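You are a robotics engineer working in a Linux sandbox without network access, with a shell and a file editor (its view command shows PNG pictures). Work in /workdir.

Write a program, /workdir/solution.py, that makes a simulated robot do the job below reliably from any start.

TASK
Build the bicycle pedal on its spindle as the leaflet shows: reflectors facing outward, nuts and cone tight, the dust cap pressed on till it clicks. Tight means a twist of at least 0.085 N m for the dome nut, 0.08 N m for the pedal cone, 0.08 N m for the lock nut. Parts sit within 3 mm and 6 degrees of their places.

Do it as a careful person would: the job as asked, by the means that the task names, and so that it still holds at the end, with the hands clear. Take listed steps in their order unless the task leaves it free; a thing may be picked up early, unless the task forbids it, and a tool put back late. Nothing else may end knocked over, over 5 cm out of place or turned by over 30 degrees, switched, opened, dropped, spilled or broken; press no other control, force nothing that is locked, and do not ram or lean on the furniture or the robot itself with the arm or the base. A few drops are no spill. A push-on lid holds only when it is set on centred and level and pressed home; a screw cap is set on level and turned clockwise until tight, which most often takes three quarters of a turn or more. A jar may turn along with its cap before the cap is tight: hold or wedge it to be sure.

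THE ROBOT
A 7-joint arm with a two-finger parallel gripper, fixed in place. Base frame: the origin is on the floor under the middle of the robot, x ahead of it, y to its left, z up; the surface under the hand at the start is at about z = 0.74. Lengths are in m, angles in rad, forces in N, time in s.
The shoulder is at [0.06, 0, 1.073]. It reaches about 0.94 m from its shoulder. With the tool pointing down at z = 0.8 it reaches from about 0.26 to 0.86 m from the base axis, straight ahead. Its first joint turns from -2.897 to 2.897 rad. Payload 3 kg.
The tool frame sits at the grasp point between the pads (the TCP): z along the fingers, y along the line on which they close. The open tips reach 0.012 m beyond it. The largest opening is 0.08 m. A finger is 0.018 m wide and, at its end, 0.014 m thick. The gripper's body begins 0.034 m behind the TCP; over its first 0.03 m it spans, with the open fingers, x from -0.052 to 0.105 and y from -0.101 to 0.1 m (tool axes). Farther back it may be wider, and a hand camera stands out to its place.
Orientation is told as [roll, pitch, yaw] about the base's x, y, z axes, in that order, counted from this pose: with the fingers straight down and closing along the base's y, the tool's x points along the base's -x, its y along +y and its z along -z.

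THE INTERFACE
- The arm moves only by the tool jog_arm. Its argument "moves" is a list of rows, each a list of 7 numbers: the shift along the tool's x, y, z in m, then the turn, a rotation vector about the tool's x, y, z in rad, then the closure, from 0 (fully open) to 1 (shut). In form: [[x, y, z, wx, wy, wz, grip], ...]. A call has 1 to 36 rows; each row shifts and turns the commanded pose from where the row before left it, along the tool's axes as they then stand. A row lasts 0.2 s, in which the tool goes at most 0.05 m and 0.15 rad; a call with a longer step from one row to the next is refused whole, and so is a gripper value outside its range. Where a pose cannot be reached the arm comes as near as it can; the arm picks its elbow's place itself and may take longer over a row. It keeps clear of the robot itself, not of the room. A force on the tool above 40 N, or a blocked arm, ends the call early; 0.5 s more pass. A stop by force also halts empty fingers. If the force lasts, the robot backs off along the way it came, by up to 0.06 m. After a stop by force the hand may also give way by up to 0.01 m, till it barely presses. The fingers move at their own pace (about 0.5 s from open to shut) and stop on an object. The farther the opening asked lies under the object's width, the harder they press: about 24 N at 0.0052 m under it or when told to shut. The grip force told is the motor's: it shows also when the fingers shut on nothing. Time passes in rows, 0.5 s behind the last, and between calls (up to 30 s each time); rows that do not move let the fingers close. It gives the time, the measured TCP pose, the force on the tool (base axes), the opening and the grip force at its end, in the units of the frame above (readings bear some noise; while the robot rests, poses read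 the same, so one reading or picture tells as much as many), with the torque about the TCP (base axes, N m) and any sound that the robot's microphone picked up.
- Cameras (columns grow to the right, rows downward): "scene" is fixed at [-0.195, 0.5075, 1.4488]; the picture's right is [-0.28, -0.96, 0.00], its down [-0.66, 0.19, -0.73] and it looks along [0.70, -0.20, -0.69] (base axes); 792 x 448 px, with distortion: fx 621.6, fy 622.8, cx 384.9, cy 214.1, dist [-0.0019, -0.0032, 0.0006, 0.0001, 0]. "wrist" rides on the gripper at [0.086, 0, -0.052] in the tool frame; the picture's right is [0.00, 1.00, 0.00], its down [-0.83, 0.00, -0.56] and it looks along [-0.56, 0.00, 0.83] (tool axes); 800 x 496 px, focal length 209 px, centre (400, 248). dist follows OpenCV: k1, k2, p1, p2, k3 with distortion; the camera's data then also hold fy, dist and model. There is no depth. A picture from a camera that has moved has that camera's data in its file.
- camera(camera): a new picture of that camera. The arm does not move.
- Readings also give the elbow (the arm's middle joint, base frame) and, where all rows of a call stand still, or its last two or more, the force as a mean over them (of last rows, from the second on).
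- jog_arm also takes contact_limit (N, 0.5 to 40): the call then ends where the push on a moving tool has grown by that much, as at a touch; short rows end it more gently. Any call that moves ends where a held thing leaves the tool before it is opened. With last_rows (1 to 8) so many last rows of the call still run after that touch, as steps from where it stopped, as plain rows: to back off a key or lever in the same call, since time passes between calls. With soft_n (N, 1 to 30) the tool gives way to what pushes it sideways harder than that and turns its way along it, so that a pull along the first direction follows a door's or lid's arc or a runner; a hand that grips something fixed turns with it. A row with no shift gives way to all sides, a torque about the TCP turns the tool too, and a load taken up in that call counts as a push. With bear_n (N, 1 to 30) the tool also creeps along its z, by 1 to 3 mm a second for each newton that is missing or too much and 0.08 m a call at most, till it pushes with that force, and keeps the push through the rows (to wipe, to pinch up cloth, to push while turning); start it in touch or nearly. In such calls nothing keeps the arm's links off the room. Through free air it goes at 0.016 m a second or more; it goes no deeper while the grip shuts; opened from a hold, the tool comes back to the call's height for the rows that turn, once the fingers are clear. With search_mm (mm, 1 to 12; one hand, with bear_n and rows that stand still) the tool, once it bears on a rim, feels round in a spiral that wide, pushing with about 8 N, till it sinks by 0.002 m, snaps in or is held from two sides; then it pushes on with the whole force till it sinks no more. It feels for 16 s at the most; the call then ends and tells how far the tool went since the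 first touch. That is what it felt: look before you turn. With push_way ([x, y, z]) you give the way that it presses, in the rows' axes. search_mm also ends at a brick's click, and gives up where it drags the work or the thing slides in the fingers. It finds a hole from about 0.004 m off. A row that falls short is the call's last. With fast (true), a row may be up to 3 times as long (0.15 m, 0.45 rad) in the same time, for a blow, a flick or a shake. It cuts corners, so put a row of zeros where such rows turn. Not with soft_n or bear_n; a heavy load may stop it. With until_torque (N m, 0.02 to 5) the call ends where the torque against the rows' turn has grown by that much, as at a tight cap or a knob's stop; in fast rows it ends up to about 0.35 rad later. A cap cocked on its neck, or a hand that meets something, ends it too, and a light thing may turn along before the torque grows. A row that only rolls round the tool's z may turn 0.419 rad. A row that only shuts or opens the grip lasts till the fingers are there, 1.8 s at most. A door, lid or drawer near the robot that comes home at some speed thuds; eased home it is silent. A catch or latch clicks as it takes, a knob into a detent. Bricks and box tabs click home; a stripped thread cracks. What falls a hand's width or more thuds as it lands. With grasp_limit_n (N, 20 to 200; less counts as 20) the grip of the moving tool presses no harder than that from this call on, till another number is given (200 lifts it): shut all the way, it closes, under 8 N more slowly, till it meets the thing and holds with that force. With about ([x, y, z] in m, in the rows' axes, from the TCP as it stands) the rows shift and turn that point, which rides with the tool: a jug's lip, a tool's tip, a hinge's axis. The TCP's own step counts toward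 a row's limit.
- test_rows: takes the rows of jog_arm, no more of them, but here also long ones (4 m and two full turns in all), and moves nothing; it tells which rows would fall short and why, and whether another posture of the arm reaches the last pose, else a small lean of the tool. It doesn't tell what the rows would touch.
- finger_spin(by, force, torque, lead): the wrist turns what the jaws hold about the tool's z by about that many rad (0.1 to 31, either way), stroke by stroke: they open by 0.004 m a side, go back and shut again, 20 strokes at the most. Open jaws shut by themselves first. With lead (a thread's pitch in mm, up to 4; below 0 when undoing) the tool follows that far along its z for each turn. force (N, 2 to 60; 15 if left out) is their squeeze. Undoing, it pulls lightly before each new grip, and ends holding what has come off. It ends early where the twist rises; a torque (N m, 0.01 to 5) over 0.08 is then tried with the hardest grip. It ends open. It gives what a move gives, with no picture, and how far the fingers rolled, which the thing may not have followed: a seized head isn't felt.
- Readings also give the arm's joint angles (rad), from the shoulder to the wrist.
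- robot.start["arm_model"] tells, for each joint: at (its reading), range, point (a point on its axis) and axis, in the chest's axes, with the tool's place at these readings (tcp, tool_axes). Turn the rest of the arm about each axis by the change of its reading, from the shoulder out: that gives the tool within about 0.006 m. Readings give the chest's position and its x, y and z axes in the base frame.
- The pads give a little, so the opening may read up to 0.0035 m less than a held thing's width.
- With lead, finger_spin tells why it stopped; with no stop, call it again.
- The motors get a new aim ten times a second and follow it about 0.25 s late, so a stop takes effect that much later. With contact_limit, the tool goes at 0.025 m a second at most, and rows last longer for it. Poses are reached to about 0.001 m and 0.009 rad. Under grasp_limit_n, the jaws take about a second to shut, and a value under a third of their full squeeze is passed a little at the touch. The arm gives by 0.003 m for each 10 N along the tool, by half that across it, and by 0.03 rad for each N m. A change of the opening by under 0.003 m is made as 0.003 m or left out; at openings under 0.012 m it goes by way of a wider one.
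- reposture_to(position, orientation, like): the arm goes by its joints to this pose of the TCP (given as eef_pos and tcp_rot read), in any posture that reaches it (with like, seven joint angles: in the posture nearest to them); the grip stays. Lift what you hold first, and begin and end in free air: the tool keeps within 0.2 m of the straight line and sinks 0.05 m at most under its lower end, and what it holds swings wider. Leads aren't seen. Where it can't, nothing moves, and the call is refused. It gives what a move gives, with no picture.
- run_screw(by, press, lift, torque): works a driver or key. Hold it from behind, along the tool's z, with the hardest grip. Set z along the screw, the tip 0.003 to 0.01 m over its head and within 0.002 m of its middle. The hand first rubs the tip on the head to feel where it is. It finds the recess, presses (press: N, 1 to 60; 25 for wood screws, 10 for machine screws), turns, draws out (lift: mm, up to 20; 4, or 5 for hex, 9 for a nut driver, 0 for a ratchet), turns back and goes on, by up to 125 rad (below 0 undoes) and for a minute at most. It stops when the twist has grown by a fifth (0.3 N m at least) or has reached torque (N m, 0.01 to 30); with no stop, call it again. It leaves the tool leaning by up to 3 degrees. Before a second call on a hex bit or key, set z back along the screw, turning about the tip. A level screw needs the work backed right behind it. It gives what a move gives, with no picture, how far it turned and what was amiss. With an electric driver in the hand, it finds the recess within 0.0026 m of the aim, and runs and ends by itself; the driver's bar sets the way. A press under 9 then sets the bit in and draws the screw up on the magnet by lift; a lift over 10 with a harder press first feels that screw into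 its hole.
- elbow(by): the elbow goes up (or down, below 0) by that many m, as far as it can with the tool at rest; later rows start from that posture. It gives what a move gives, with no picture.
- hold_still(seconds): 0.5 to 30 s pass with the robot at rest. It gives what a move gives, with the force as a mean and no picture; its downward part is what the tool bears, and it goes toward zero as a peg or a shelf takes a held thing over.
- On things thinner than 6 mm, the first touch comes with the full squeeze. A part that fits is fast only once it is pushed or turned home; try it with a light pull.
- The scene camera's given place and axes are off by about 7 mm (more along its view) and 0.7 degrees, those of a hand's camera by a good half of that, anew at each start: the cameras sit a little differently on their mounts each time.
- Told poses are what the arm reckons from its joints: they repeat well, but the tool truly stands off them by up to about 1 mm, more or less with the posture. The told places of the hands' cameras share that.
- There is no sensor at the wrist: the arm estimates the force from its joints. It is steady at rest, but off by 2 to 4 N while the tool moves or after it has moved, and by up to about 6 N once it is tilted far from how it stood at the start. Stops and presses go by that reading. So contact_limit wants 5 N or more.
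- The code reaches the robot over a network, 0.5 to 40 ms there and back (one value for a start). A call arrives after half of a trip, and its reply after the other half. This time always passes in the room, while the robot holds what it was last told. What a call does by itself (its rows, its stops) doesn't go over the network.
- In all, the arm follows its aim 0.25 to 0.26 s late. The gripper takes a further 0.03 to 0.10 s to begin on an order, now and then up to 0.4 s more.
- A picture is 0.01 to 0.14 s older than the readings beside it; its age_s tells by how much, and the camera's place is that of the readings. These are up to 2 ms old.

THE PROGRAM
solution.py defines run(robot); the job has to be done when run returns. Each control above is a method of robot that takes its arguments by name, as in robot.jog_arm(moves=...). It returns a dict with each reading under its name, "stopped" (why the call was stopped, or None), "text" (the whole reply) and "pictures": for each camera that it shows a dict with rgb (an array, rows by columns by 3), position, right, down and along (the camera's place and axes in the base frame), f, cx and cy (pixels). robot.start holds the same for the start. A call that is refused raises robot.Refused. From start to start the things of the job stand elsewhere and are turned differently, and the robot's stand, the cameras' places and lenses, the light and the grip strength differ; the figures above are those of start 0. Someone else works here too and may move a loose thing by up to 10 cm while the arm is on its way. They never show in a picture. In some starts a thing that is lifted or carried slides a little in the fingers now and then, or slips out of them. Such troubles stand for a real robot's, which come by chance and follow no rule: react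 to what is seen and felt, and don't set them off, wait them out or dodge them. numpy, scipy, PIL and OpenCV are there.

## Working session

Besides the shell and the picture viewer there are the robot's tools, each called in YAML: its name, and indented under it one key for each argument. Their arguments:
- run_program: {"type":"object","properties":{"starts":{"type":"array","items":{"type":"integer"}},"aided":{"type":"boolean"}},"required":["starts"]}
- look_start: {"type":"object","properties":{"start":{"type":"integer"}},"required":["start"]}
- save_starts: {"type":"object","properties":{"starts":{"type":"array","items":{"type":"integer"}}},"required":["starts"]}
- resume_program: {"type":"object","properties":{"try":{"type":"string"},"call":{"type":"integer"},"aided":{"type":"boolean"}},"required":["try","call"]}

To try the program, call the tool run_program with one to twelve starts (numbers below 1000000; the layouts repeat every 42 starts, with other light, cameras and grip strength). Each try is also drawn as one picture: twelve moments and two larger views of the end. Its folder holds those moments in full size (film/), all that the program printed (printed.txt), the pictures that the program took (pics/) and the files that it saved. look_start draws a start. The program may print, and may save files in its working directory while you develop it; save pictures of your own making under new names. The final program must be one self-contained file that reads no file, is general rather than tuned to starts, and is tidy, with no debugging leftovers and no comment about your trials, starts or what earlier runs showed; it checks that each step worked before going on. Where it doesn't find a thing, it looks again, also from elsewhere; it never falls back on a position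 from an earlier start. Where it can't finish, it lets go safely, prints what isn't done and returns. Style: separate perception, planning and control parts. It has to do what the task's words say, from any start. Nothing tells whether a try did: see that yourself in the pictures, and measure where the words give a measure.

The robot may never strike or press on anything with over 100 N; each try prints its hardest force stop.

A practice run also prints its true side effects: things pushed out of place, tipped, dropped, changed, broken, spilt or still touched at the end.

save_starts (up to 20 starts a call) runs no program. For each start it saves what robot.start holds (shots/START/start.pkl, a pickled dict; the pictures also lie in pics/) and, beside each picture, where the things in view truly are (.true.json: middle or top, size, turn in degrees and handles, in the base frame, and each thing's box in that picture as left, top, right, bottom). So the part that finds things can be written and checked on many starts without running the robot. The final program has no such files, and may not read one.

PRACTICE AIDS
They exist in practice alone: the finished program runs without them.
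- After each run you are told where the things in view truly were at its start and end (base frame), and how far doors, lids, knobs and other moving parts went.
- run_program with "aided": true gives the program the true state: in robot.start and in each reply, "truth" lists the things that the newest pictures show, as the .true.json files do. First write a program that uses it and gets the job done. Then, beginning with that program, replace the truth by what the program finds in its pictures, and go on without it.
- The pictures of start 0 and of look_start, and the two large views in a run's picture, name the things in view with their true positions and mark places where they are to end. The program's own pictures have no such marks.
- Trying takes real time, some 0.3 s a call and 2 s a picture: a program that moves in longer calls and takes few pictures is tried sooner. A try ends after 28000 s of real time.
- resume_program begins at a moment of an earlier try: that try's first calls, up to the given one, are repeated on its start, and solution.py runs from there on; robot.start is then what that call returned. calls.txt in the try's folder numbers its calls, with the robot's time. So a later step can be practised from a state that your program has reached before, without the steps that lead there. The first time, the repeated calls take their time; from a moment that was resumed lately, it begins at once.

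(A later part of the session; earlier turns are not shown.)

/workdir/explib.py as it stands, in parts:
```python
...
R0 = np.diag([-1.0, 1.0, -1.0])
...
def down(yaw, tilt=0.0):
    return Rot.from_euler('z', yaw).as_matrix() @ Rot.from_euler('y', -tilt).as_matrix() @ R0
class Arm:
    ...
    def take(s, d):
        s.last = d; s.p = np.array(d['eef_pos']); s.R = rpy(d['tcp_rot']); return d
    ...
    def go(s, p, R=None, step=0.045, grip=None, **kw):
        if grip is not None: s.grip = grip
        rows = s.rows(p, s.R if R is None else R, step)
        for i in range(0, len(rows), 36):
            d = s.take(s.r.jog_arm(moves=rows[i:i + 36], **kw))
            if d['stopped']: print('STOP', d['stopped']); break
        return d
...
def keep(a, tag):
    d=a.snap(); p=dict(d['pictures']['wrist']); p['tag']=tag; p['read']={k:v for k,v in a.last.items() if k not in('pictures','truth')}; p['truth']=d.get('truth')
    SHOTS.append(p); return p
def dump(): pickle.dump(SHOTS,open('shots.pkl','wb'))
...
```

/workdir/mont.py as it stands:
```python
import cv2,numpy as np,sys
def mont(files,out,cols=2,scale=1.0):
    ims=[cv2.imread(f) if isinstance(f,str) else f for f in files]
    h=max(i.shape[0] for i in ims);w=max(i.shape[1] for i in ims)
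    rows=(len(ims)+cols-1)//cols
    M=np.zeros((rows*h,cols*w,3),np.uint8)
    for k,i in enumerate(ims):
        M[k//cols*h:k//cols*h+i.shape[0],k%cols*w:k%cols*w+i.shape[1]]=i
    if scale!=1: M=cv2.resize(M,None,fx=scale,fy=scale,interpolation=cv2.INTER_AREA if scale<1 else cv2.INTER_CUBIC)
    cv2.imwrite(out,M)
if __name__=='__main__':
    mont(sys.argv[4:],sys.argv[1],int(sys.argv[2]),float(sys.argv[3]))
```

```bash
cd /workdir; cat $(ls -d runs/* | tail -1)/printed.txt
```

```text
go 1.5 [299.9 420.1 920. ] [0.0, 0.0, 0.0] [-1.0, 0.4, -0.4] [-0.03, 0.01, 0.04] 0.0799 0.2 [0.995, 0.052, 0.058, 2.443, -0.005, 0.646, 1.056] None
dict_keys(['stopped', 'text', 'time', 'eef_pos', 'tcp_rot', 'wrist_force', 'moment', 'finger_gap', 'grasp_force', 'joint angles', 'elbow', "joints allow a turn about the tool's z of", 'chest position', 'chest axes', 'pictures'])
zero 2.2 [299.9 420.  920.2] [-0.002, 0.0, 0.0] [-0.9, 0.5, -0.7] [-0.03, 0.0, 0.04] 0.0799 0.0 [0.995, 0.052, 0.058, 2.443, -0.005, 0.648, 1.054] None
zero 3.0 [300.  420.1 920.3] [-0.002, 0.0, 0.0] [-0.9, 0.4, -0.6] [-0.02, 0.02, 0.04] 0.0799 0.0 [0.995, 0.052, 0.058, 2.443, -0.005, 0.648, 1.054] None
zero 3.7 [299.9 420.1 920.2] [-0.002, 0.0, 0.0] [-1.0, 0.6, -0.6] [-0.04, 0.0, 0.05] 0.0799 0.1 [0.995, 0.052, 0.058, 2.443, -0.005, 0.648, 1.054] None
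hold 5.2 [299.9 420.1 920.2] [-0.002, 0.0, 0.0] [-0.8, 0.4, -0.7] [-0.02, 0.01, 0.05] 0.0799 0.0 [0.995, 0.052, 0.058, 2.443, -0.005, 0.648, 1.054] None
x+.3 5.9 [300.  420.  920.2] [-0.002, 0.0, 0.0] [-0.9, 0.7, -0.8] [-0.05, 0.01, 0.05] 0.0799 0.0 [0.995, 0.052, 0.058, 2.443, -0.005, 0.648, 1.054] None
x+.3 6.6 [299.9 420.  920.2] [-0.002, 0.0, 0.0] [-0.9, 0.5, -0.5] [-0.05, 0.0, 0.03] 0.0799 0.1 [0.995, 0.052, 0.058, 2.443, -0.005, 0.648, 1.054] None
x+.3 7.3 [300.8 420.4 920.2] [-0.002, 0.0, 0.0] [-0.9, 1.0, -0.7] [-0.13, 0.0, 0.03] 0.0799 0.1 [0.993, 0.054, 0.058, 2.44, -0.005, 0.648, 1.054] None
x+.3 8.0 [300.7 420.4 920.3] [-0.002, 0.0, 0.0] [-0.8, 1.0, -0.5] [-0.11, -0.01, 0.03] 0.0799 0.0 [0.993, 0.054, 0.058, 2.44, -0.005, 0.648, 1.054] None
x+.3 8.7 [301.2 419.8 920.3] [0.0, 0.0, 0.0] [-1.6, 1.0, 0.4] [-0.11, -0.06, 0.04] 0.0799 0.0 [0.993, 0.052, 0.056, 2.442, -0.005, 0.648, 1.052] None
x+.3 9.4 [301.2 419.8 920.2] [-0.002, 0.0, 0.0] [-1.7, 0.9, 0.5] [-0.11, -0.05, 0.04] 0.0799 0.1 [0.993, 0.052, 0.056, 2.442, -0.005, 0.648, 1.052] None
x-.3 10.1 [301.2 419.8 920.2] [-0.002, 0.0, 0.0] [-1.6, 0.9, 0.4] [-0.11, -0.04, 0.04] 0.0799 0.0 [0.993, 0.052, 0.056, 2.442, -0.005, 0.648, 1.052] None
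x-.3 10.8 [301.2 419.8 920.2] [-0.002, 0.0, 0.0] [-1.5, 0.8, 0.6] [-0.1, -0.05, 0.05] 0.0799 0.0 [0.993, 0.052, 0.056, 2.442, -0.005, 0.648, 1.052] None
x-.3 11.6 [301.2 419.8 920.2] [-0.002, 0.0, 0.0] [-1.7, 0.6, 0.6] [-0.07, -0.07, 0.03] 0.0799 0.1 [0.993, 0.052, 0.056, 2.442, -0.005, 0.648, 1.052] None
x-.3 12.3 [300.5 420.7 920.2] [-0.002, 0.0, 0.002] [-1.8, 0.7, -0.5] [-0.05, -0.13, 0.03] 0.0799 0.1 [0.993, 0.054, 0.058, 2.44, -0.005, 0.648, 1.054] None
x-.3 13.0 [299.7 420.1 920.1] [0.0, 0.0, 0.0] [-2.0, 1.3, 0.4] [-0.05, -0.11, 0.02] 0.0799 0.1 [0.993, 0.052, 0.058, 2.443, -0.005, 0.648, 1.054] None
x-.3 13.7 [299.7 420.1 920. ] [-0.002, 0.0, 0.0] [-2.0, 1.4, 0.6] [-0.06, -0.12, 0.03] 0.0799 0.1 [0.993, 0.052, 0.058, 2.443, -0.005, 0.648, 1.054] None
y+.3 14.4 [299.7 420.1 920. ] [-0.002, 0.0, 0.0] [-1.9, 1.3, 0.6] [-0.03, -0.12, 0.03] 0.0799 0.0 [0.993, 0.052, 0.058, 2.443, -0.005, 0.648, 1.054] None
y+.3 15.1 [299.7 420.1 920. ] [-0.002, 0.0, 0.0] [-2.1, 1.4, 0.3] [-0.06, -0.13, 0.02] 0.0799 0.0 [0.993, 0.052, 0.058, 2.443, -0.005, 0.648, 1.054] None
y+.3 15.8 [299.4 420.9 920.1] [-0.002, 0.0, 0.002] [-2.5, 0.4, 0.8] [0.03, -0.19, 0.04] 0.0799 0.1 [0.995, 0.054, 0.059, 2.442, -0.005, 0.648, 1.058] None
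y+.3 16.5 [300.1 421.3 920.2] [-0.002, 0.0, 0.0] [-1.1, 0.7, 0.2] [-0.04, -0.08, 0.04] 0.0799 0.1 [0.995, 0.056, 0.058, 2.438, -0.005, 0.648, 1.056] None
y-.3 17.2 [300.1 421.3 920.3] [-0.002, 0.0, 0.0] [-1.0, 0.7, 0.4] [-0.02, -0.08, 0.04] 0.0799 0.1 [0.995, 0.056, 0.058, 2.438, -0.005, 0.648, 1.056] None
y-.3 17.9 [300.1 421.2 920.2] [-0.002, 0.0, 0.0] [-0.8, 0.7, 0.1] [-0.05, -0.05, 0.02] 0.0799 0.0 [0.995, 0.056, 0.059, 2.44, -0.005, 0.648, 1.056] None
y-.3 18.7 [300.  420.1 920.1] [0.0, 0.0, 0.0] [0.2, -0.7, -0.8] [0.15, 0.11, -0.02] 0.0799 0.0 [0.993, 0.052, 0.058, 2.443, -0.005, 0.648, 1.054] None
y-.3 19.4 [299.9 420.1 920. ] [-0.002, 0.0, 0.0] [0.1, -0.8, -1.0] [0.15, 0.1, -0.04] 0.0799 0.1 [0.993, 0.052, 0.058, 2.443, -0.005, 0.648, 1.054] None
ry 20.1 [299.9 420.1 920. ] [-0.002, 0.0, 0.0] [0.1, -0.7, -0.9] [0.13, 0.09, -0.03] 0.0799 0.2 [0.993, 0.052, 0.058, 2.443, -0.005, 0.648, 1.054] None
ry 20.8 [299.9 420.1 920. ] [-0.002, 0.0, 0.0] [0.1, -0.8, -1.2] [0.13, 0.11, -0.02] 0.0799 0.0 [0.993, 0.052, 0.058, 2.443, -0.005, 0.648, 1.054] None
ry 21.5 [299.8 420.2 920. ] [0.001, 0.009, 0.0] [-0.6, 1.0, -0.4] [-0.05, 0.06, 0.0] 0.0799 0.0 [0.991, 0.054, 0.059, 2.442, 0.009, 0.649, 1.044] None
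ry 22.2 [299.8 420.2 920.1] [0.001, 0.009, 0.0] [-0.4, 1.0, -0.4] [-0.04, 0.06, -0.01] 0.0799 0.0 [0.991, 0.052, 0.059, 2.442, 0.009, 0.649, 1.044] None
ry- 22.9 [299.8 420.2 920.1] [0.001, 0.009, 0.0] [-0.4, 0.9, -0.3] [-0.04, 0.07, -0.01] 0.0799 0.1 [0.991, 0.052, 0.059, 2.442, 0.009, 0.649, 1.044] None
ry- 23.6 [299.8 420.2 920.1] [0.001, 0.009, 0.0] [-0.5, 1.2, -0.1] [-0.07, 0.06, 0.0] 0.0799 0.0 [0.991, 0.052, 0.059, 2.442, 0.009, 0.649, 1.044] None
ry- 24.3 [299.8 420.2 920.1] [0.001, 0.009, 0.0] [-0.3, 1.1, -0.3] [-0.06, 0.06, -0.02] 0.0799 0.1 [0.991, 0.052, 0.059, 2.442, 0.009, 0.649, 1.044] None
ry- 25.0 [299.8 420.2 920.1] [-0.002, 0.0, 0.002] [0.2, 1.4, 0.1] [-0.1, 0.11, -0.02] 0.0799 0.0 [0.993, 0.052, 0.059, 2.443, -0.007, 0.648, 1.056] None
rz 25.8 [299.9 420.1 920. ] [-0.002, 0.0, 0.002] [-0.2, 1.5, 0.1] [-0.11, 0.07, -0.02] 0.0799 0.1 [0.993, 0.052, 0.059, 2.443, -0.005, 0.648, 1.054] None
rz 26.5 [299.9 420.1 920. ] [-0.002, 0.0, -0.009] [-0.1, 0.4, 0.8] [0.01, 0.09, -0.04] 0.0799 0.0 [0.993, 0.052, 0.059, 2.443, -0.005, 0.648, 1.065] None
rz 27.2 [299.9 420.1 920. ] [-0.002, 0.0, -0.007] [-0.4, 0.5, 0.8] [0.0, 0.08, -0.05] 0.0799 0.0 [0.993, 0.052, 0.059, 2.443, -0.005, 0.648, 1.063] None
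rz 27.9 [299.9 420.1 920. ] [-0.002, 0.0, -0.007] [-0.3, 0.6, 0.6] [-0.01, 0.07, -0.05] 0.0799 0.0 [0.993, 0.052, 0.059, 2.443, -0.005, 0.648, 1.063] None
z+5 28.6 [299.8 420.2 914.9] [-0.002, 0.0, -0.007] [-1.9, 1.5, -0.6] [-0.14, -0.11, 0.07] 0.0799 0.1 [0.991, 0.065, 0.059, 2.445, -0.007, 0.634, 1.065] None
z+5 29.3 [299.9 420.4 910.3] [0.0, 0.0, -0.007] [-0.6, 2.6, 0.4] [-0.27, 0.05, 0.09] 0.0799 0.0 [0.991, 0.075, 0.059, 2.447, -0.009, 0.621, 1.066] None
z+5 30.0 [300.  420.2 905.1] [-0.002, 0.0, -0.007] [-2.4, 1.3, 0.3] [-0.12, -0.1, 0.08] 0.0799 0.0 [0.991, 0.087, 0.059, 2.447, -0.009, 0.609, 1.066] None
z+5 30.7 [300.  420.5 899.7] [0.0, 0.0, -0.007] [-1.4, 0.7, -1.2] [-0.03, -0.08, 0.1] 0.0799 0.1 [0.991, 0.099, 0.061, 2.449, -0.01, 0.593, 1.068] None
z-5 31.4 [299.9 420.3 905.2] [-0.002, 0.0, -0.007] [-0.8, 0.4, 0.0] [0.0, 0.02, -0.13] 0.0799 0.1 [0.99, 0.086, 0.061, 2.449, -0.01, 0.609, 1.066] None
z-5 32.1 [300.  420.2 909.7] [0.0, 0.0, -0.007] [-1.3, -0.4, -0.8] [0.11, 0.01, -0.18] 0.0799 0.0 [0.99, 0.075, 0.063, 2.447, -0.009, 0.62, 1.066] None
z-5 32.8 [300.  420.2 915.2] [-0.002, 0.0, -0.007] [-0.7, -0.2, -1.1] [0.06, 0.09, -0.13] 0.0799 0.1 [0.988, 0.065, 0.063, 2.445, -0.007, 0.635, 1.065] None
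z-5 33.5 [300.  420.  919.7] [0.0, 0.0, -0.007] [-1.1, 0.5, -2.3] [-0.02, 0.07, -0.08] 0.0799 0.0 [0.988, 0.054, 0.065, 2.443, -0.005, 0.646, 1.065] None
g0.25 34.7 [300.  420.  919.7] [0.0, 0.0, -0.007] [-0.8, 0.6, -2.5] [-0.03, 0.08, -0.09] 0.06 0.2 [0.988, 0.054, 0.065, 2.443, -0.005, 0.646, 1.065] None
g0.50 35.6 [300.  420.  919.6] [0.0, 0.0, -0.007] [-1.0, 0.5, -2.3] [-0.02, 0.04, -0.08] 0.0401 0.0 [0.988, 0.054, 0.065, 2.443, -0.005, 0.646, 1.065] None
g0.75 36.5 [300.  420.  919.7] [0.0, 0.0, -0.007] [-0.8, 0.6, -2.2] [-0.04, 0.07, -0.11] 0.0199 0.1 [0.988, 0.054, 0.065, 2.443, -0.005, 0.646, 1.065] None
g0.80 37.3 [300.  420.  919.6] [0.0, 0.0, -0.007] [-1.0, 0.5, -2.3] [-0.05, 0.04, -0.09] 0.0161 0.1 [0.988, 0.054, 0.065, 2.443, -0.005, 0.646, 1.065] None
g0.85 38.0 [300.  420.  919.7] [0.0, 0.0, -0.007] [-1.0, 0.4, -2.2] [-0.03, 0.05, -0.1] 0.012 0.0 [0.988, 0.054, 0.065, 2.443, -0.005, 0.646, 1.065] None
g0.90 39.2 [300.  420.  919.7] [0.0, 0.0, -0.007] [-1.1, 0.5, -2.5] [-0.03, 0.04, -0.1] 0.0079 0.1 [0.988, 0.054, 0.065, 2.443, -0.005, 0.646, 1.065] None
g1.00 40.2 [300.  420.  919.7] [0.0, 0.0, -0.007] [-0.9, 0.4, -2.3] [-0.01, 0.07, -0.11] 0.0 22.6 [0.988, 0.054, 0.065, 2.443, -0.005, 0.646, 1.065] None
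g0.90 41.4 [300.  420.  919.7] [0.0, 0.0, -0.007] [-1.1, 0.5, -2.4] [-0.01, 0.04, -0.1] 0.0079 0.1 [0.988, 0.054, 0.065, 2.443, -0.005, 0.646, 1.065] None
g0.80 42.3 [300.  420.  919.7] [0.0, 0.0, -0.007] [-1.0, 0.5, -2.4] [-0.05, 0.06, -0.08] 0.0161 0.0 [0.988, 0.054, 0.065, 2.443, -0.005, 0.646, 1.065] None
g0.50 43.2 [300.  420.  919.6] [0.0, 0.0, -0.007] [-1.1, 0.4, -2.5] [-0.03, 0.06, -0.09] 0.0401 0.0 [0.988, 0.054, 0.065, 2.443, -0.005, 0.646, 1.065] None
g0.00 44.2 [300.  420.  919.6] [0.0, 0.0, -0.007] [-1.2, 0.5, -2.2] [-0.04, 0.02, -0.09] 0.0799 0.1 [0.988, 0.054, 0.065, 2.443, -0.005, 0.646, 1.065] None
{'stopped': None, 'text': 'every row is in reach', 'every row is in reach': '', 'pictures': {}}
{'stopped': None, 'text': 'would fall short: row 1 (row 1: the arm is stretched; short by 0.048 m and 0.087 rad; no clear posture reaches the last pose from here)', 'would fall short': 'row 1 (row 1: the arm is stretched; short by 0.048 m and 0.087 rad; no clear posture reaches the last pose from here)', 'pictures': {}}
```

```bash
cd /workdir
cat > geo.py <<'E'
import numpy as np, cv2, pickle
from scipy.spatial.transform import Rotation as Rot
from scipy.optimize import least_squares
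from scipy.ndimage import gaussian_filter1d
MM=1e-3
def rotm(v): return Rot.from_rotvec(v).as_matrix()
class View:
    def __init__(s,p):
        s.img=p['rgb'].astype(np.float32); s.p0=np.array(p['position'],float)
        s.R0=Rot.from_matrix(np.array([p['right'],p['down'],p['along']]).T).as_matrix(); s.f0=p['f']; s.c0=np.array([p['cx'],p['cy']]); s.set(np.zeros(9))
    def set(s,h):
        s.p=s.p0+s.R0@h[:3]*MM; s.R=s.R0@rotm(h[3:6]*MM); s.f=s.f0+h[6]; s.c=s.c0-0.5+h[7:9]
    def proj(s,P):
        q=(P-s.p)@s.R; return q[...,:2]/q[...,2:]*s.f+s.c
    def ray(s,uv): return np.append((np.array(uv)-s.c)/s.f,1)@s.R.T
    def onz(s,uv,z): r=s.ray(uv); return s.p+r*(z-s.p[2])/r[2]
class Shape:
    def __init__(s): s.P=[];s.T=[];s.rods=[];s.solids=[]
    def seg(s,a,b,n=10):
        a,b=np.array(a,float),np.array(b,float); t=np.linspace(.12,.88,n)[:,None]
        s.P.append(a+t*(b-a)); s.T.append(np.tile((b-a)/np.linalg.norm(b-a),(n,1))); return s
    def ring(s,x,y,z,r,n=32):
        a=np.arange(n)*2*np.pi/n; s.P.append(np.c_[x+r*np.cos(a),y+r*np.sin(a),np.full(n,z)]); s.T.append(np.c_[-np.sin(a),np.cos(a),0*a]); return s
    def poly(s,pts,z,n=8):
        for a,b in zip(pts,np.roll(pts,-1,0)): s.seg([*a,z],[*b,z],n)
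        return s
    def solid(s,pts,z0,z1):
        pts=np.array(pts,float); e=np.roll(pts,-1,0)-pts; nn=np.c_[e[:,1],-e[:,0]]; nn/=np.linalg.norm(nn,axis=1)[:,None]
        s.solids.append((np.r_[np.c_[nn,np.zeros(len(nn))],[[0,0,1],[0,0,-1]]],np.r_[(nn*pts).sum(1),z1,-z0])); return s
    def prism(s,pts,z0,z1,n=8,bottom=True,vert=True):
        s.poly(pts,z1,n)
        if bottom: s.poly(pts,z0,n)
        if vert:
            for p in pts: s.seg([*p,z0],[*p,z1],n)
        return s.solid(pts,z0,z1)
    def cyl(s,x,y,z0,z1,r,n=10,top=True,bottom=True):
        if top: s.ring(x,y,z1,r)
        if bottom: s.ring(x,y,z0,r)
        if n: s.rods.append((x,y,z0,z1,r,n))
        return s.solid(ngon(x,y,r,24),z0,z1)
    def samples(s,eye):
        P=list(s.P);T=list(s.T)
        for x,y,z0,z1,r,n in s.rods:
            d=eye[:2]-[x,y]; b=np.arctan2(d[1],d[0]); h=np.arccos(min(1,r/np.hypot(*d))); z=z0+np.linspace(.1,.9,n)*(z1-z0)
            for a in(b-h,b+h): P.append(np.c_[np.full(n,x+r*np.cos(a)),np.full(n,y+r*np.sin(a)),z]); T.append(np.tile([0,0,1.],(n,1)))
        return np.concatenate(P),np.concatenate(T)
    def visible(s,P,eye,eps=.25):
        vis=np.ones(len(P),bool); D=eye-P
        for N,d in s.solids:
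            a=P@N.T-(d-eps); b=D@N.T
            with np.errstate(divide='ignore',invalid='ignore'): t=-a/b
            lo=np.where(b<0,t,0).max(1); hi=np.where(b>0,t,1).min(1)
            vis&=~(np.maximum(lo,0)<np.minimum(hi,1))
        return vis
def ngon(x,y,r,n,a0=0):
    a=a0+np.arange(n)*2*np.pi/n; return np.c_[x+r*np.cos(a),y+r*np.sin(a)]
def rect(x0,x1,y0,y1): return np.array([[x0,y0],[x1,y0],[x1,y1],[x0,y1]],float)
def edges(v,uv,n,gate):
    t=np.arange(-gate-2,gate+2.01,.25); tg=np.c_[-n[:,1],n[:,0]]; prof=0
    for o in(-.8,0,.8):
        q=(uv+o*tg)[:,None]+t[None,:,None]*n[:,None]
        prof=prof+cv2.remap(v.img,q.astype(np.float32),None,cv2.INTER_CUBIC,borderMode=cv2.BORDER_REPLICATE)/3
    g=np.linalg.norm(gaussian_filter1d(prof,2.0,axis=1,order=1),axis=2)*4
    pk=(g[:,1:-1]>=g[:,:-2])&(g[:,1:-1]>g[:,2:])&(abs(t[1:-1])<=gate)
    sc=np.where(pk,np.sqrt(g[:,1:-1])*np.exp(-.5*(t[1:-1]/gate*1.2)**2),0); k=sc.argmax(1)+1; i=np.arange(len(k))
    a,b,c=g[i,k-1],g[i,k],g[i,k+1]; off=t[k]+.25*.5*(a-c)/np.minimum(a-2*b+c,-1e-6)
    w=np.where(sc.max(1)>0,b**2/(b**2+10**2),0)*(b>3)
    return np.where(w>0,off,0),w
def place(g,k=''):
    R=rotm([g.get('rx'+k,0)*MM,g.get('ry'+k,0)*MM,0])@rotm([0,0,np.radians(g.get('yaw'+k,0))]); return R,np.array([g['x'+k],g['y'+k],g['z'+k]])*MM
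HK=['hx','hy','hz','ha','hb','hc','df','dcx','dcy']
def fit(items,g,free,gates=(5,3,2,1.5,1.5),verbose=True):
    """items: (model function, pose suffix, views)"""
    g=dict(g)
    def each(g):
        h=np.array([g.get(k,0) for k in HK],float)
        for m,k,views in items:
            sh=m(g); R,t=place(g,k)
            for v in views:
                v.set(h); eye=(v.p-t)@R/MM; P,T=sh.samples(eye); yield v,sh,eye,P,T,R,t
    for gate in gates:
        obs=[]
        for v,sh,eye,P,T,R,t in each(g):
            uv=v.proj(P@R.T*MM+t); tg=v.proj((P+.1*T)@R.T*MM+t)-uv; L=np.linalg.norm(tg,axis=1); n=np.c_[tg[:,1],-tg[:,0]]/L[:,None]
            ok=sh.visible(P,eye)&(uv>3).all(1)&(uv<[796,450]).all(1); idx=np.flatnonzero(ok)
            if len(idx)==0: obs.append((idx,np.zeros((0,2)),np.zeros((0,2)),np.zeros(0))); continue
            off,w=edges(v,uv[idx],n[idx],gate); obs.append((idx,uv[idx]+off[:,None]*n[idx],n[idx],np.sqrt(w)))
        x0=np.array([g.get(k,0) for k in free],float)
        def res(x):
            gg={**g,**dict(zip(free,x0+x))}
            return np.concatenate([((v.proj(P[i]@R.T*MM+t)-e)*n).sum(1)*w for (v,sh,eye,P,T,R,t),(i,e,n,w) in zip(each(gg),obs)]+[x*.02])
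        r=least_squares(res,x0*0,loss='cauchy',f_scale=gate/5,diff_step=None,max_nfev=8); g.update(zip(free,x0+r.x))
    f=res(r.x); sd=np.sqrt(np.diag(np.linalg.inv(r.jac.T@r.jac)))*.25
    if verbose: print('med|r| %.3f n %d'%(np.median(abs(f[f!=0])),len(f)),' '.join('%s=%.2f(%.2f)'%(k,g[k],e) for k,e in zip(free,sd)))
    g['_each']=lambda: each(g)
    return g
def show(g,out,size=600,cols=3,sel=None,pad=12):
    from mont import mont
    ims=[]
    for v,sh,eye,P,T,R,t in g['_each']():
        uv=v.proj(P[sh.visible(P,eye)]@R.T*MM+t); uv=uv[(uv>0).all(1)&(uv<[800,496]).all(1)]
        if not len(uv): continue
        c=(uv.min(0)+uv.max(0))/2; s=size/((uv.max(0)-uv.min(0)).max()+2*pad)
        M=np.array([[-s,0,size/2+s*c[0]],[0,-s,size/2+s*c[1]]]); im=cv2.warpAffine((255*(v.img/255).clip(0,1)**.7).astype(np.uint8)[...,::-1].copy(),M,(size,size),flags=cv2.INTER_CUBIC)
        for q in uv@M[:,:2].T+M[:,2]: cv2.circle(im,tuple((q*16).round().astype(int)),20,(0,0,255),-1,cv2.LINE_AA,4)
        ims.append(im)
    mont([ims[i] for i in sel] if sel else ims,out,cols)
def load(run): return [View(p) for p in pickle.load(open(f'runs/{run}/shots.pkl','rb'))]
E
cat > tmp/b.py <<'E'
import sys; sys.path.insert(0,'.')
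from geo import *
V=load('006_start8')
def px(i,x,y): return (799-(270+(x-624*(i%3))/2.4), 495-(170+(y-782*(i//3))/2.4))
pts={'tip':[(333,131),(917,128),(1518,107),(311,849),(862,1345),(1517,1273)],
'b1':[(267,504),(789,401),(1429,276),(387,1006),(779,1227),(1520,1137)],
'b2':[(403,490),(871,507),(1402,391),(289,984),(738,1397),(1411,1213)],
'b3':[(361,234),(1053,304),(1668,414),(213,1208),(1069,1436),(1574,1541)],
'b4':[(258,242),(970,233),(1663,294),(339,1246),(1061,1255),(1700,1413)],
'p1':[(281,404),(843,343),(1477,267),(367,1019),(832,1249),(1540,1191)],
'p2':[(379,396),(907,415),(1459,354),(287,1000),(806,1389),(1450,1257)]}
vs=[V[i] for i in(0,1,2,4,5,6)]
def res(x):
    h=np.r_[x[:6],0,0,0];o=[]
    for i,v in enumerate(vs):
        v.set(h)
        for j,k in enumerate(pts): o+=list(v.proj(x[6+3*j:9+3*j]*MM)-px(i,*pts[k][i]))
    return np.array(o)
r=least_squares(res,np.r_[np.zeros(6),np.tile([295,497,760.],7)]); print(r.x[:6].round(2),r.x[6:].reshape(-1,3).round(1),r.fun.std())
E
python3 tmp/b.py
```

```text
[  0.51  24.78 -32.07   0.12   1.44  -4.58] [[288.1 501.5 926.7]
 [268.9 552.  796.1]
 [236.5 519.4 795.5]
 [306.5 450.6 795.5]
 [338.9 483.1 796.1]
 [281.9 529.2 824.5]
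 [259.6 507.  824.5]] 0.2514422542361088
```

```bash
cd /workdir; cat > body.py <<'E'
def run(robot):
    a = Arm(robot)
    def view(c,z,yaw,back,tag,tilt=0):
        yaw=np.radians(yaw); h=np.array([np.cos(yaw),np.sin(yaw),0]); tilt=np.radians(tilt)
        p=np.array([c[0],c[1],z])+h*back
        if np.linalg.norm(a.p[:2]-p[:2])>0.09 or abs(yaw-a.yaw)>0.1:
            if a.p[2]<0.91 : a.go([*a.p[:2],0.92])
            a.go([p[0],p[1],max(z,0.92)],down(yaw,tilt))
        a.yaw=yaw
        a.go(p,down(yaw,tilt)); a.take(robot.jog_arm(moves=[[0]*7])); keep(a,tag)
    a.yaw=9
    c=[0.2878,0.5012]
    for yaw in (-45,0,45,90,135,180):
        view(c,0.91,yaw,0.03,'stand')
    view(c,0.92,45,0.03,'stand',25)
    view(c,0.92,135,0.03,'stand',25)
    view(c,0.92,135,0.08,'stand',-25)
    view(c,0.90,-45,-0.05,'stand',40)
    view(c,0.85,45,-0.07,'stand',0)
    view(c,0.83,135,-0.06,'stand',0)
    for yaw in (-53,37,127):
        view([0.416,0.439],0.83,yaw,0.03,'plate')
    view([0.416,0.439],0.79,37,-0.02,'plate')
    for yaw in (-53,37,127):
        view([0.473,0.367],0.78,yaw,0.01 if yaw<100 else -0.01,'race')
    for yaw in (-53,37,127):
        view([0.477,0.466],0.83,yaw,0.02,'refl')
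    view([0.477,0.466],0.83,37,0.06,'refl')
    for yaw in (-7,83,173):
        view([0.216,0.366],0.845,yaw,0.02,'frame')
    for yaw in (-30,60):
        view([0.46,0.289],0.77,yaw,0.01,'dome')
    for yaw in (-30,60):
        view([0.313,0.287],0.77,yaw,0.01,'cone')
    for yaw in (-30,40):
        view([0.374,0.361],0.79,yaw,0.01,'lock')
    for yaw in (50,140):
        view([0.175,0.601],0.80,yaw,0.01,'cap')
    a.go([*a.p[:2],0.92])
    dump()
E
cat explib.py body.py > solution.py
```

```text
(no output)
```

run_program:
  starts: [8]

```text
start 8: the program ran to its end; ended at 157 s after 150 calls; force stops 0; side effects: none; picture: runs/008_start8/film.png
truly, at the start (base frame, m): pedal ball race middle [0.473, 0.367, 0.762], turned -53.0 degrees; pedal ball race middle [0.519, 0.41, 0.762], turned -53.0 degrees; pedal frame middle [0.216, 0.366, 0.782], turned 83.0 degrees; rubber tread middle [0.078, 0.571, 0.774], turned -62.0 degrees; pedal reflector middle [0.448, 0.506, 0.779], turned 127.0 degrees; rubber tread middle [0.289, 0.572, 0.774], turned -135.0 degrees; pedal reflector middle [0.477, 0.466, 0.779], turned -53.0 degrees; end plate middle [0.416, 0.439, 0.764], turned -53.0 degrees; dome nut middle [0.154, 0.66, 0.747], turned 131.0 degrees; dome nut middle [0.46, 0.289, 0.747], turned 20.0 degrees; pedal cone middle [0.313, 0.287, 0.745], turned -141.0 degrees; lock nut middle [0.374, 0.361, 0.744], turned 143.0 degrees; dust cap middle [0.175, 0.601, 0.757], turned -64.0 degrees; pedal parts board middle [0.458, 0.433, 0.753], turned -53.0 degrees; pedal leaflet middle [0.531, 0.661, 0.873], turned -40.0 degrees
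truly, at the end (base frame, m): pedal ball race middle [0.473, 0.367, 0.762], turned -53.0 degrees; pedal ball race middle [0.519, 0.41, 0.762], turned -53.0 degrees; rubber tread middle [0.078, 0.571, 0.774], turned -62.0 degrees; pedal reflector middle [0.448, 0.506, 0.779], turned 127.0 degrees; rubber tread middle [0.289, 0.572, 0.774], turned -135.0 degrees; pedal reflector middle [0.477, 0.466, 0.779], turned -53.0 degrees; end plate middle [0.416, 0.439, 0.764], turned -53.0 degrees; dome nut middle [0.154, 0.66, 0.747], turned 131.0 degrees; dome nut middle [0.46, 0.289, 0.747], turned 20.0 degrees; pedal cone middle [0.313, 0.287, 0.745], turned -141.0 degrees; lock nut middle [0.374, 0.361, 0.744], turned 143.0 degrees; dust cap middle [0.175, 0.601, 0.757], turned -64.0 degrees; hub ball race middle [0.004, 0.753, 0.762], turned -45.0 degrees; snap ring middle [0.05, 0.795, 0.762], turned -45.0 degrees; pawl middle [-0.028, 0.722, 0.757], turned -45.0 degrees; sprocket middle [-0.03, 0.833, 0.762], turned -35.0 degrees
```

```bash
cd /workdir; cat > tmp/b.py <<'E'
import sys; sys.path.insert(0,'.')
from geo import *
import json
V=load('008_start8'); W=load('006_start8')
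def stand(g):
    s=Shape()
    s.prism(rect(-g['L'],g['L'],-g['W'],g['W']),0,g['H'],10)
    s.prism(rect(-g['l'],g['l'],-g['w'],g['w']),g['H'],g['h'],8)
    for a in(-1,1):
        for b in(-1,1):
            s.poly(ngon(a*g['bx'],b*g['by'],g['br'],6,np.pi/6*0+g['ba']),g['bz'],3)
            s.cyl(a*g['px'],b*g['py'],g['h'],g['pz']-1.5,g['pr'],6,top=False,bottom=False); s.ring(a*g['px'],b*g['py'],g['pz'],g['pr2'],12)
    s.cyl(0,0,g['h'],g['cz'],g['cr'],4)
    s.cyl(0,0,g['cz'],g['sz'],g['sr'],30,bottom=False)
    s.cyl(0,0,g['sz'],g['tz']-g['ch'],g['tr'],14,bottom=False); s.ring(0,0,g['tz'],g['tr2'])
    return s
g=dict(x=287.7,y=501.3,z=740,yaw=-44.8,hx=.5,hy=2.1,hz=1.4,ha=.1,hb=1.4,hc=-4.6,L=62,W=35,H=11,l=32,w=20.5,h=31,bx=49,by=23,br=5,ba=np.pi/6,bz=15.5,px=24,py=15.6,pz=44,pr=2.6,pr2=1.5,cz=37,cr=8,sz=122,sr=4.5,tz=146.3,ch=1.2,tr=4,tr2=3)
g=fit([(stand,'',V[:12])],g,['x','y','yaw'],gates=(3,))
g=fit([(stand,'',V[:12])],g,[k for k in g if k not in('z','_each')],gates=(4,3,2,2,1.5))
show(g,'tmp/m1.png',sel=[1,2,6,9,10,11])
json.dump({k:v for k,v in g.items() if k[0]!='_'},open('tmp/stand.json','w'))
E
time python3 tmp/b.py
```

```text
med|r| 0.635 n 5762 x=287.52(0.01) y=501.43(0.01) yaw=-44.62(0.02)
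med|r| 0.295 n 5800 x=287.51(0.01) y=501.32(0.01) yaw=-44.79(0.02) hx=0.88(0.02) hy=-0.31(0.04) hz=4.40(0.04) ha=1.30(0.22) hb=-2.08(0.16) hc=-1.82(0.13) L=61.83(0.03) W=35.86(0.03) H=7.77(0.07) l=31.39(0.03) w=20.50(0.03) h=29.03(0.08) bx=49.08(0.03) by=23.02(0.03) br=5.24(0.02) ba=0.58(0.01) bz=11.82(0.06) px=23.95(0.02) py=15.78(0.02) pz=40.02(0.05) pr=2.78(0.02) pr2=2.93(0.02) cz=36.96(0.06) cr=8.80(0.02) sz=119.31(0.05) sr=4.47(0.01) tz=143.15(0.06) ch=1.61(0.04) tr=3.91(0.01) tr2=3.01(0.02)
real	0m8.502s
user	0m11.900s
sys	0m0.369s
```

View /workdir/tmp/m1.png

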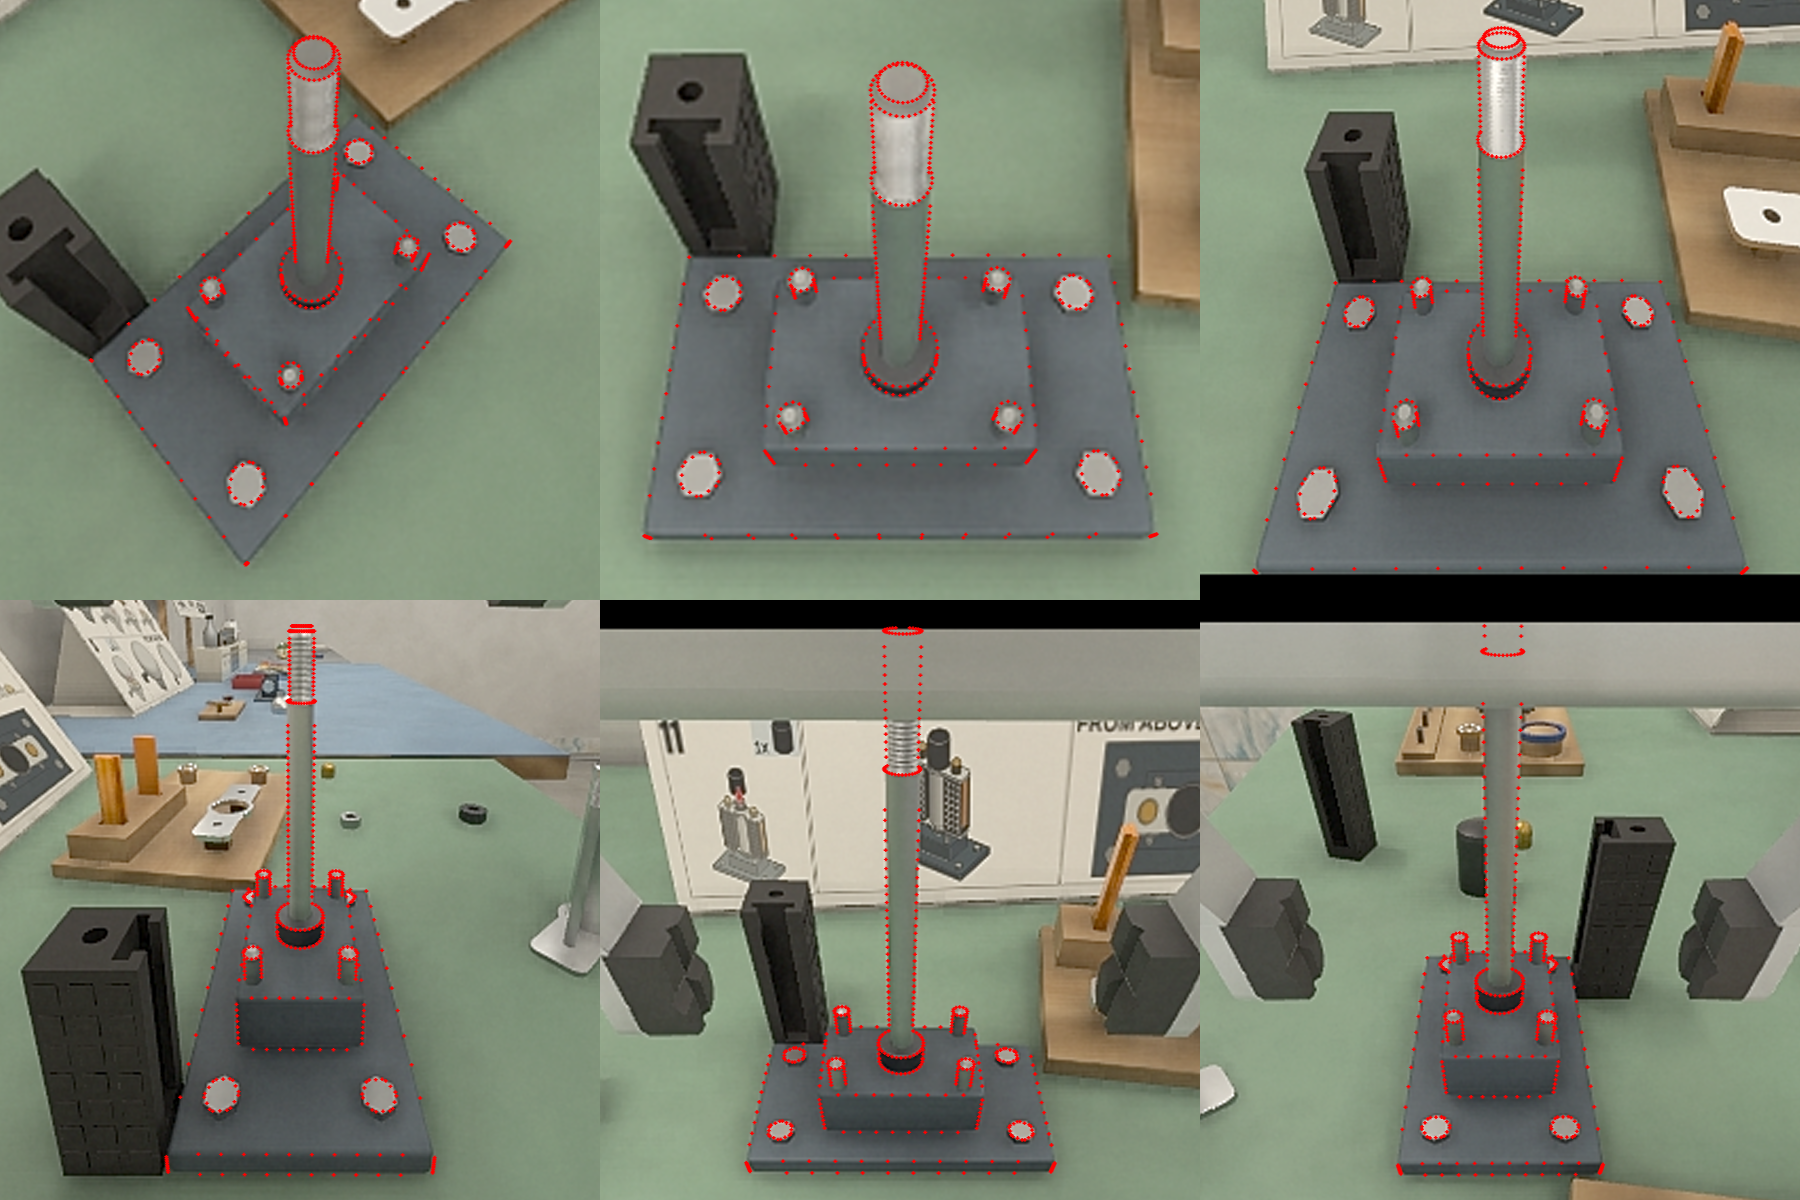

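```bash
cd /workdir; cat > tmp/c.py <<'E'
import sys; sys.path.insert(0,'.')
from geo import *
import json
V=load('008_start8'); W=load('006_start8')
def stand(g):
    s=Shape()
    s.prism(rect(-g['L'],g['L'],-g['W'],g['W']),0,g['H'],16,vert=False)
    s.prism(rect(-g['l'],g['l'],-g['w'],g['w']),g['H'],g['h'],8,vert=False)
    for a in(-1,1):
        for b in(-1,1):
            s.poly(ngon(a*g['bx'],b*g['by'],g['br'],6,np.pi/6),g['bz'],3)
            s.cyl(a*g['px'],b*g['py'],g['h'],g['pz']-1.5,g['pr'],4,top=False,bottom=False); s.ring(a*g['px'],b*g['py'],g['pz'],g['pr2'],12)
    s.cyl(0,0,g['h'],g['cz'],g['cr'],4)
    s.cyl(0,0,g['cz'],g['sz'],g['sr'],30,bottom=False)
    s.cyl(0,0,g['sz'],g['tz']-g['ch'],g['tr'],14,bottom=False); s.ring(0,0,g['tz'],g['tr2'])
    return s
g=json.load(open('tmp/stand.json')); g.update(pr2=1.6,pz=42,pr=3,cr=8,cz=36,h=30)
fr=[k for k in g if k!='ba']
g=fit([(stand,'',V[:12])],g,fr+['rx','ry'],gates=(2,2,1.5,1.5,1.5))
json.dump({k:v for k,v in g.items() if k[0]!='_'},open('tmp/stand2.json','w'))
for i in range(12): fit([(stand,'',V[i:i+1])],g,['x','y','z','yaw'],gates=(1.5,1.5))
g=fit([(stand,'',V[:12])],g,fr+['rx','ry','df','dcx','dcy'],gates=(2,1.5,1.5))
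E
time python3 tmp/c.py
```

```text
med|r| 0.265 n 5502 x=287.38(0.01) y=501.34(0.01) z=741.14(0.07) yaw=-44.81(0.02) hx=0.71(0.03) hy=-0.55(0.04) hz=4.26(0.03) ha=-0.02(0.21) hb=-1.13(0.18) hc=-1.70(0.13) L=62.01(0.02) W=36.03(0.02) H=6.52(0.09) l=31.41(0.03) w=20.42(0.03) h=27.87(0.10) bx=49.07(0.03) by=23.07(0.02) br=5.20(0.02) bz=10.73(0.09) px=23.99(0.02) py=15.84(0.02) pz=40.53(0.08) pr=2.88(0.02) pr2=1.44(0.02) cz=35.83(0.09) cr=8.80(0.02) sz=118.25(0.08) sr=4.49(0.01) tz=142.06(0.08) ch=1.79(0.04) tr=3.94(0.01) tr2=3.01(0.02) rx=0.32(0.14) ry=2.40(0.17)
med|r| 0.196 n 492 x=287.67(0.02) y=501.35(0.03) z=740.96(0.07) yaw=-44.77(0.05)
med|r| 0.189 n 487 x=287.05(0.04) y=501.48(0.02) z=740.92(0.07) yaw=-44.86(0.05)
med|r| 0.216 n 495 x=287.07(0.03) y=501.42(0.03) z=740.76(0.08) yaw=-44.89(0.06)
med|r| 0.204 n 492 x=287.37(0.02) y=501.19(0.04) z=741.38(0.08) yaw=-44.81(0.05)
med|r| 0.210 n 492 x=287.27(0.03) y=501.32(0.03) z=741.19(0.09) yaw=-44.72(0.06)
med|r| 0.217 n 487 x=287.25(0.04) y=501.30(0.02) z=741.18(0.08) yaw=-44.71(0.05)
med|r| 0.189 n 461 x=287.56(0.02) y=501.32(0.03) z=740.32(0.05) yaw=-44.79(0.04)
med|r| 0.239 n 421 x=287.32(0.03) y=501.54(0.03) z=741.27(0.05) yaw=-44.77(0.05)
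med|r| 0.200 n 475 x=287.43(0.03) y=501.48(0.03) z=741.46(0.17) yaw=-44.82(0.07)
med|r| 0.204 n 465 x=287.76(0.03) y=501.09(0.03) z=740.60(0.04) yaw=-44.80(0.05)
med|r| 0.153 n 402 x=287.69(0.05) y=501.32(0.05) z=741.08(0.04) yaw=-44.71(0.06)
med|r| 0.177 n 349 x=287.57(0.07) y=501.15(0.07) z=741.31(0.09) yaw=-44.75(0.06)
med|r| 0.261 n 5507 x=287.39(0.01) y=501.32(0.01) z=740.84(0.08) yaw=-44.79(0.02) hx=0.73(0.03) hy=-0.19(0.06) hz=3.06(0.13) ha=-1.28(0.35) hb=1.55(0.88) hc=-1.64(0.13) L=61.92(0.03) W=35.99(0.02) H=6.63(0.09) l=31.40(0.03) w=20.40(0.03) h=27.98(0.09) bx=49.01(0.03) by=23.04(0.02) br=5.20(0.02) bz=10.87(0.08) px=23.98(0.02) py=15.84(0.02) pz=40.78(0.08) pr=2.87(0.02) pr2=1.44(0.02) cz=36.09(0.09) cr=8.81(0.02) sz=118.89(0.09) sr=4.51(0.01) tz=142.57(0.09) ch=1.81(0.04) tr=3.96(0.01) tr2=3.03(0.02) rx=0.16(0.14) ry=2.32(0.16) df=1.58(0.18) dcx=0.61(0.19) dcy=0.78(0.11)
real	0m13.748s
user	0m19.171s
sys	0m0.304s
```

```bash
cd /workdir; cat > tmp/d.py <<'E'
import sys; sys.path.insert(0,'.')
from geo import *
from mont import mont
import json
V=load('008_start8'); W=load('006_start8')
S=json.load(open('tmp/stand2.json')); H={k:S[k] for k in HK[:6]}
def plate_outline(s,g,z):
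    L,w,r,R=g['L'],g['w'],g['cr'],g['R']
    for a in(-1,1):
        s.seg([a*L,-w+r,z],[a*L,w-r,z],8)
        for b in(-1,1):
            s.seg([a*11,b*w,z],[a*(L-r),b*w,z],12)
            t=np.linspace(.3,1.27,3); s.P.append(np.c_[a*(L-r+r*np.cos(t)),b*(w-r+r*np.sin(t)),z+0*t]); s.T.append(np.c_[-a*np.sin(t),b*np.cos(t),0*t])
        t=np.linspace(-.55,.55,8); s.P.append(np.c_[R*np.sin(t),a*R*np.cos(t),z+0*t]); s.T.append(np.c_[np.cos(t),-a*np.sin(t),0*t])
def plate(g):
    s=Shape(); plate_outline(s,g,0); s.ring(0,0,0,g['ri']); s.ring(g['hx_'],0,0,g['hr'],14); s.ring(-g['hx_'],0,0,g['hr'],14); return s
def frame(g):
    s=Shape(); plate_outline(s,g,g['t']); s.cyl(0,0,g['t'],g['h']-g['ch'],g['r'],14,bottom=False); s.ring(0,0,g['h'],g['ri']); s.ring(0,0,g['h2'],g['rb'],20)
    for a in(-1,1):
        s.cyl(a*g['px'],0,g['t'],g['pz0'],g['pr'],14,bottom=False,top=False); s.cyl(a*g['px'],0,g['pz0'],g['pz']-1,g['pr1'],6,bottom=False,top=False); s.ring(a*g['px'],0,g['pz'],g['pr2'],12)
    s.solids[0]=Shape().solid(ngon(0,0,g['r'],24),0,g['h2']).solids[0]
    return s
def tread(g):
    s=Shape(); a,b,w,h=g['a'],g['b'],g['w'],g['h']; s0,s1,sw,lw=g['s0'],g['s1'],g['sw'],g['lw']
    o=np.array([[-a,-w],[b,-w],[b,-lw],[s1,-lw],[s1,-sw],[s0,-sw],[s0,sw],[s1,sw],[s1,lw],[b,lw],[b,w],[-a,w]])
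    s.poly(o,h,6); s.poly(rect(-a,b,-w,w),0,8)
    for p in rect(-a,b,-w,w): s.seg([*p,0],[*p,h],14)
    s.ring(0,0,h,g['r'],20); s.solid(rect(-a,b,-w,w),0,h); return s
def refl(g):
    s=Shape(); s.prism(rect(0,g['t'],-g['w'],g['w']),-42,0,8,bottom=False); s.prism(rect(g['t'],g['t2'],-g['w2'],g['w2']),-42,g['d'],8,bottom=False); return s
def race(g): return Shape().ring(0,0,0,g['r']).ring(0,0,0,g['ri'],20)
def cone(g): return Shape().cyl(0,0,0,g['h'],g['r'],5).ring(0,0,g['h'],g['ri'],20)
def lock(g): return Shape().prism(ngon(0,0,g['r'],6),0,g['h'],5).ring(0,0,g['h'],g['ri'],20)
def cap(g): return Shape().cyl(0,0,0,g['h'],g['r'],14)
def dome(g): return Shape().cyl(0,0,0,g['h'],g['r'],8)
ims=[]
def do(m,views,g,fixed=(),sel=[0,1]):
    g=fit([(m,'',views)],{**g,**H},['x','y','yaw'],gates=(5,3),verbose=False); print(m.__name__,end=' ')
    g=fit([(m,'',views)],g,[k for k in g if k not in HK and k not in fixed and k[0]!='_'],gates=(3,2,1.5,1.5,1.2))
    show(g,'tmp/x.png',450,2,sel); ims.append(cv2.imread('tmp/x.png')); return g
do(plate,V[12:16],dict(x=416,y=439,z=766.5,yaw=-53,L=44,w=12,cr=4,R=15.5,ri=13,hx_=28,hr=3),sel=[1,3])
do(frame,V[23:26]+W[11:14],dict(x=216,y=366,z=740.5,yaw=83,L=44,w=12,cr=4,R=15.5,t=3,h=84,ch=1,r=12.5,ri=10,h2=80,rb=5,px=28,pz0=70,pr=2.5,pr1=2.5,pz=82,pr2=1.7),['z'],sel=[0,4])
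do(tread,W[14:18],dict(x=77,y=573,z=740.5,yaw=-62,a=11,b=16,w=12,h=68,s0=8.5,s1=12.5,sw=8.5,lw=5.5,r=3),sel=[0,2])
do(refl,V[19:23],dict(x=475.5,y=468,z=809.5,yaw=-53,t=2.6,w=8,t2=6,w2=5,d=-1),sel=[1,3])
do(race,V[16:19],dict(x=473,y=367,z=764.5,yaw=0,r=9.5,ri=5))
do(cone,V[28:30]+W[19:20],dict(x=313,y=287,z=740.5,yaw=0,r=10,ri=4.2,h=10))
do(lock,V[30:32]+W[20:21],dict(x=374,y=361,z=740.5,yaw=143,r=8,ri=4.2,h=8))
do(cap,V[32:34]+W[21:22],dict(x=175,y=601,z=740.5,yaw=0,r=15,h=33))
do(dome,V[26:28]+W[18:19],dict(x=460,y=289,z=740.5,yaw=0,r=7,h=10))
mont(ims[:6],'tmp/m1.png',2)
E
time python3 tmp/d.py
```

```text
plate med|r| 0.184 n 619 x=416.06(0.02) y=440.47(0.02) z=766.35(0.03) yaw=-53.28(0.05) L=44.16(0.04) w=12.11(0.03) cr=5.13(0.17) R=15.59(0.05) ri=12.43(0.03) hx_=28.10(0.04) hr=2.91(0.03)
frame med|r| 0.276 n 1461 x=214.96(0.01) y=367.15(0.01) yaw=82.95(0.03) L=43.83(0.05) w=12.16(0.02) cr=5.53(0.19) R=15.46(0.05) t=2.34(0.06) h=82.61(0.04) ch=0.94(0.07) r=11.93(0.02) ri=10.02(0.02) h2=78.64(0.05) rb=5.11(0.03) px=28.23(0.03) pz0=91.98(12.49) pr=2.49(0.02) pr1=2.48(0.04) pz=85.46(12.49) pr2=2.16(12.50)
tread med|r| 0.245 n 489 x=76.15(0.02) y=572.93(0.03) z=740.15(0.21) yaw=-61.93(0.06) a=12.05(0.04) b=15.05(0.03) w=11.92(0.02) h=67.76(0.21) s0=7.71(0.04) s1=11.73(0.03) sw=8.49(0.03) lw=5.52(0.03) r=3.10(0.02)
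refl med|r| 0.130 n 415 x=475.04(0.03) y=469.64(0.03) z=809.17(0.06) yaw=-52.52(0.17) t=2.79(0.04) w=7.90(0.02) t2=6.22(0.05) w2=4.96(0.02) d=-0.30(0.08)
race med|r| 0.251 n 162 x=472.21(0.04) y=368.03(0.04) z=764.13(0.03) yaw=0.14(12.50) r=9.27(0.04) ri=4.85(0.04)
cone med|r| 0.167 n 244 x=312.87(0.04) y=288.39(0.03) z=741.62(0.11) yaw=-72.96(2.64) r=10.00(0.07) ri=4.21(0.05) h=8.04(0.11)
lock med|r| 0.131 n 274 x=373.81(0.04) y=362.29(0.03) z=739.31(0.10) yaw=142.88(0.49) r=7.97(0.03) ri=4.47(0.03) h=7.64(0.10)
cap med|r| 0.164 n 158 x=174.22(0.03) y=601.91(0.04) z=739.57(0.12) yaw=-29.85(12.50) r=14.91(0.03) h=31.60(0.14)
dome med|r| 0.273 n 204 x=459.96(0.07) y=290.23(0.04) z=738.86(0.17) yaw=-57.91(12.49) r=7.03(0.03) h=10.46(0.19)
real	0m4.031s
user	0m5.625s
sys	0m0.268s
```

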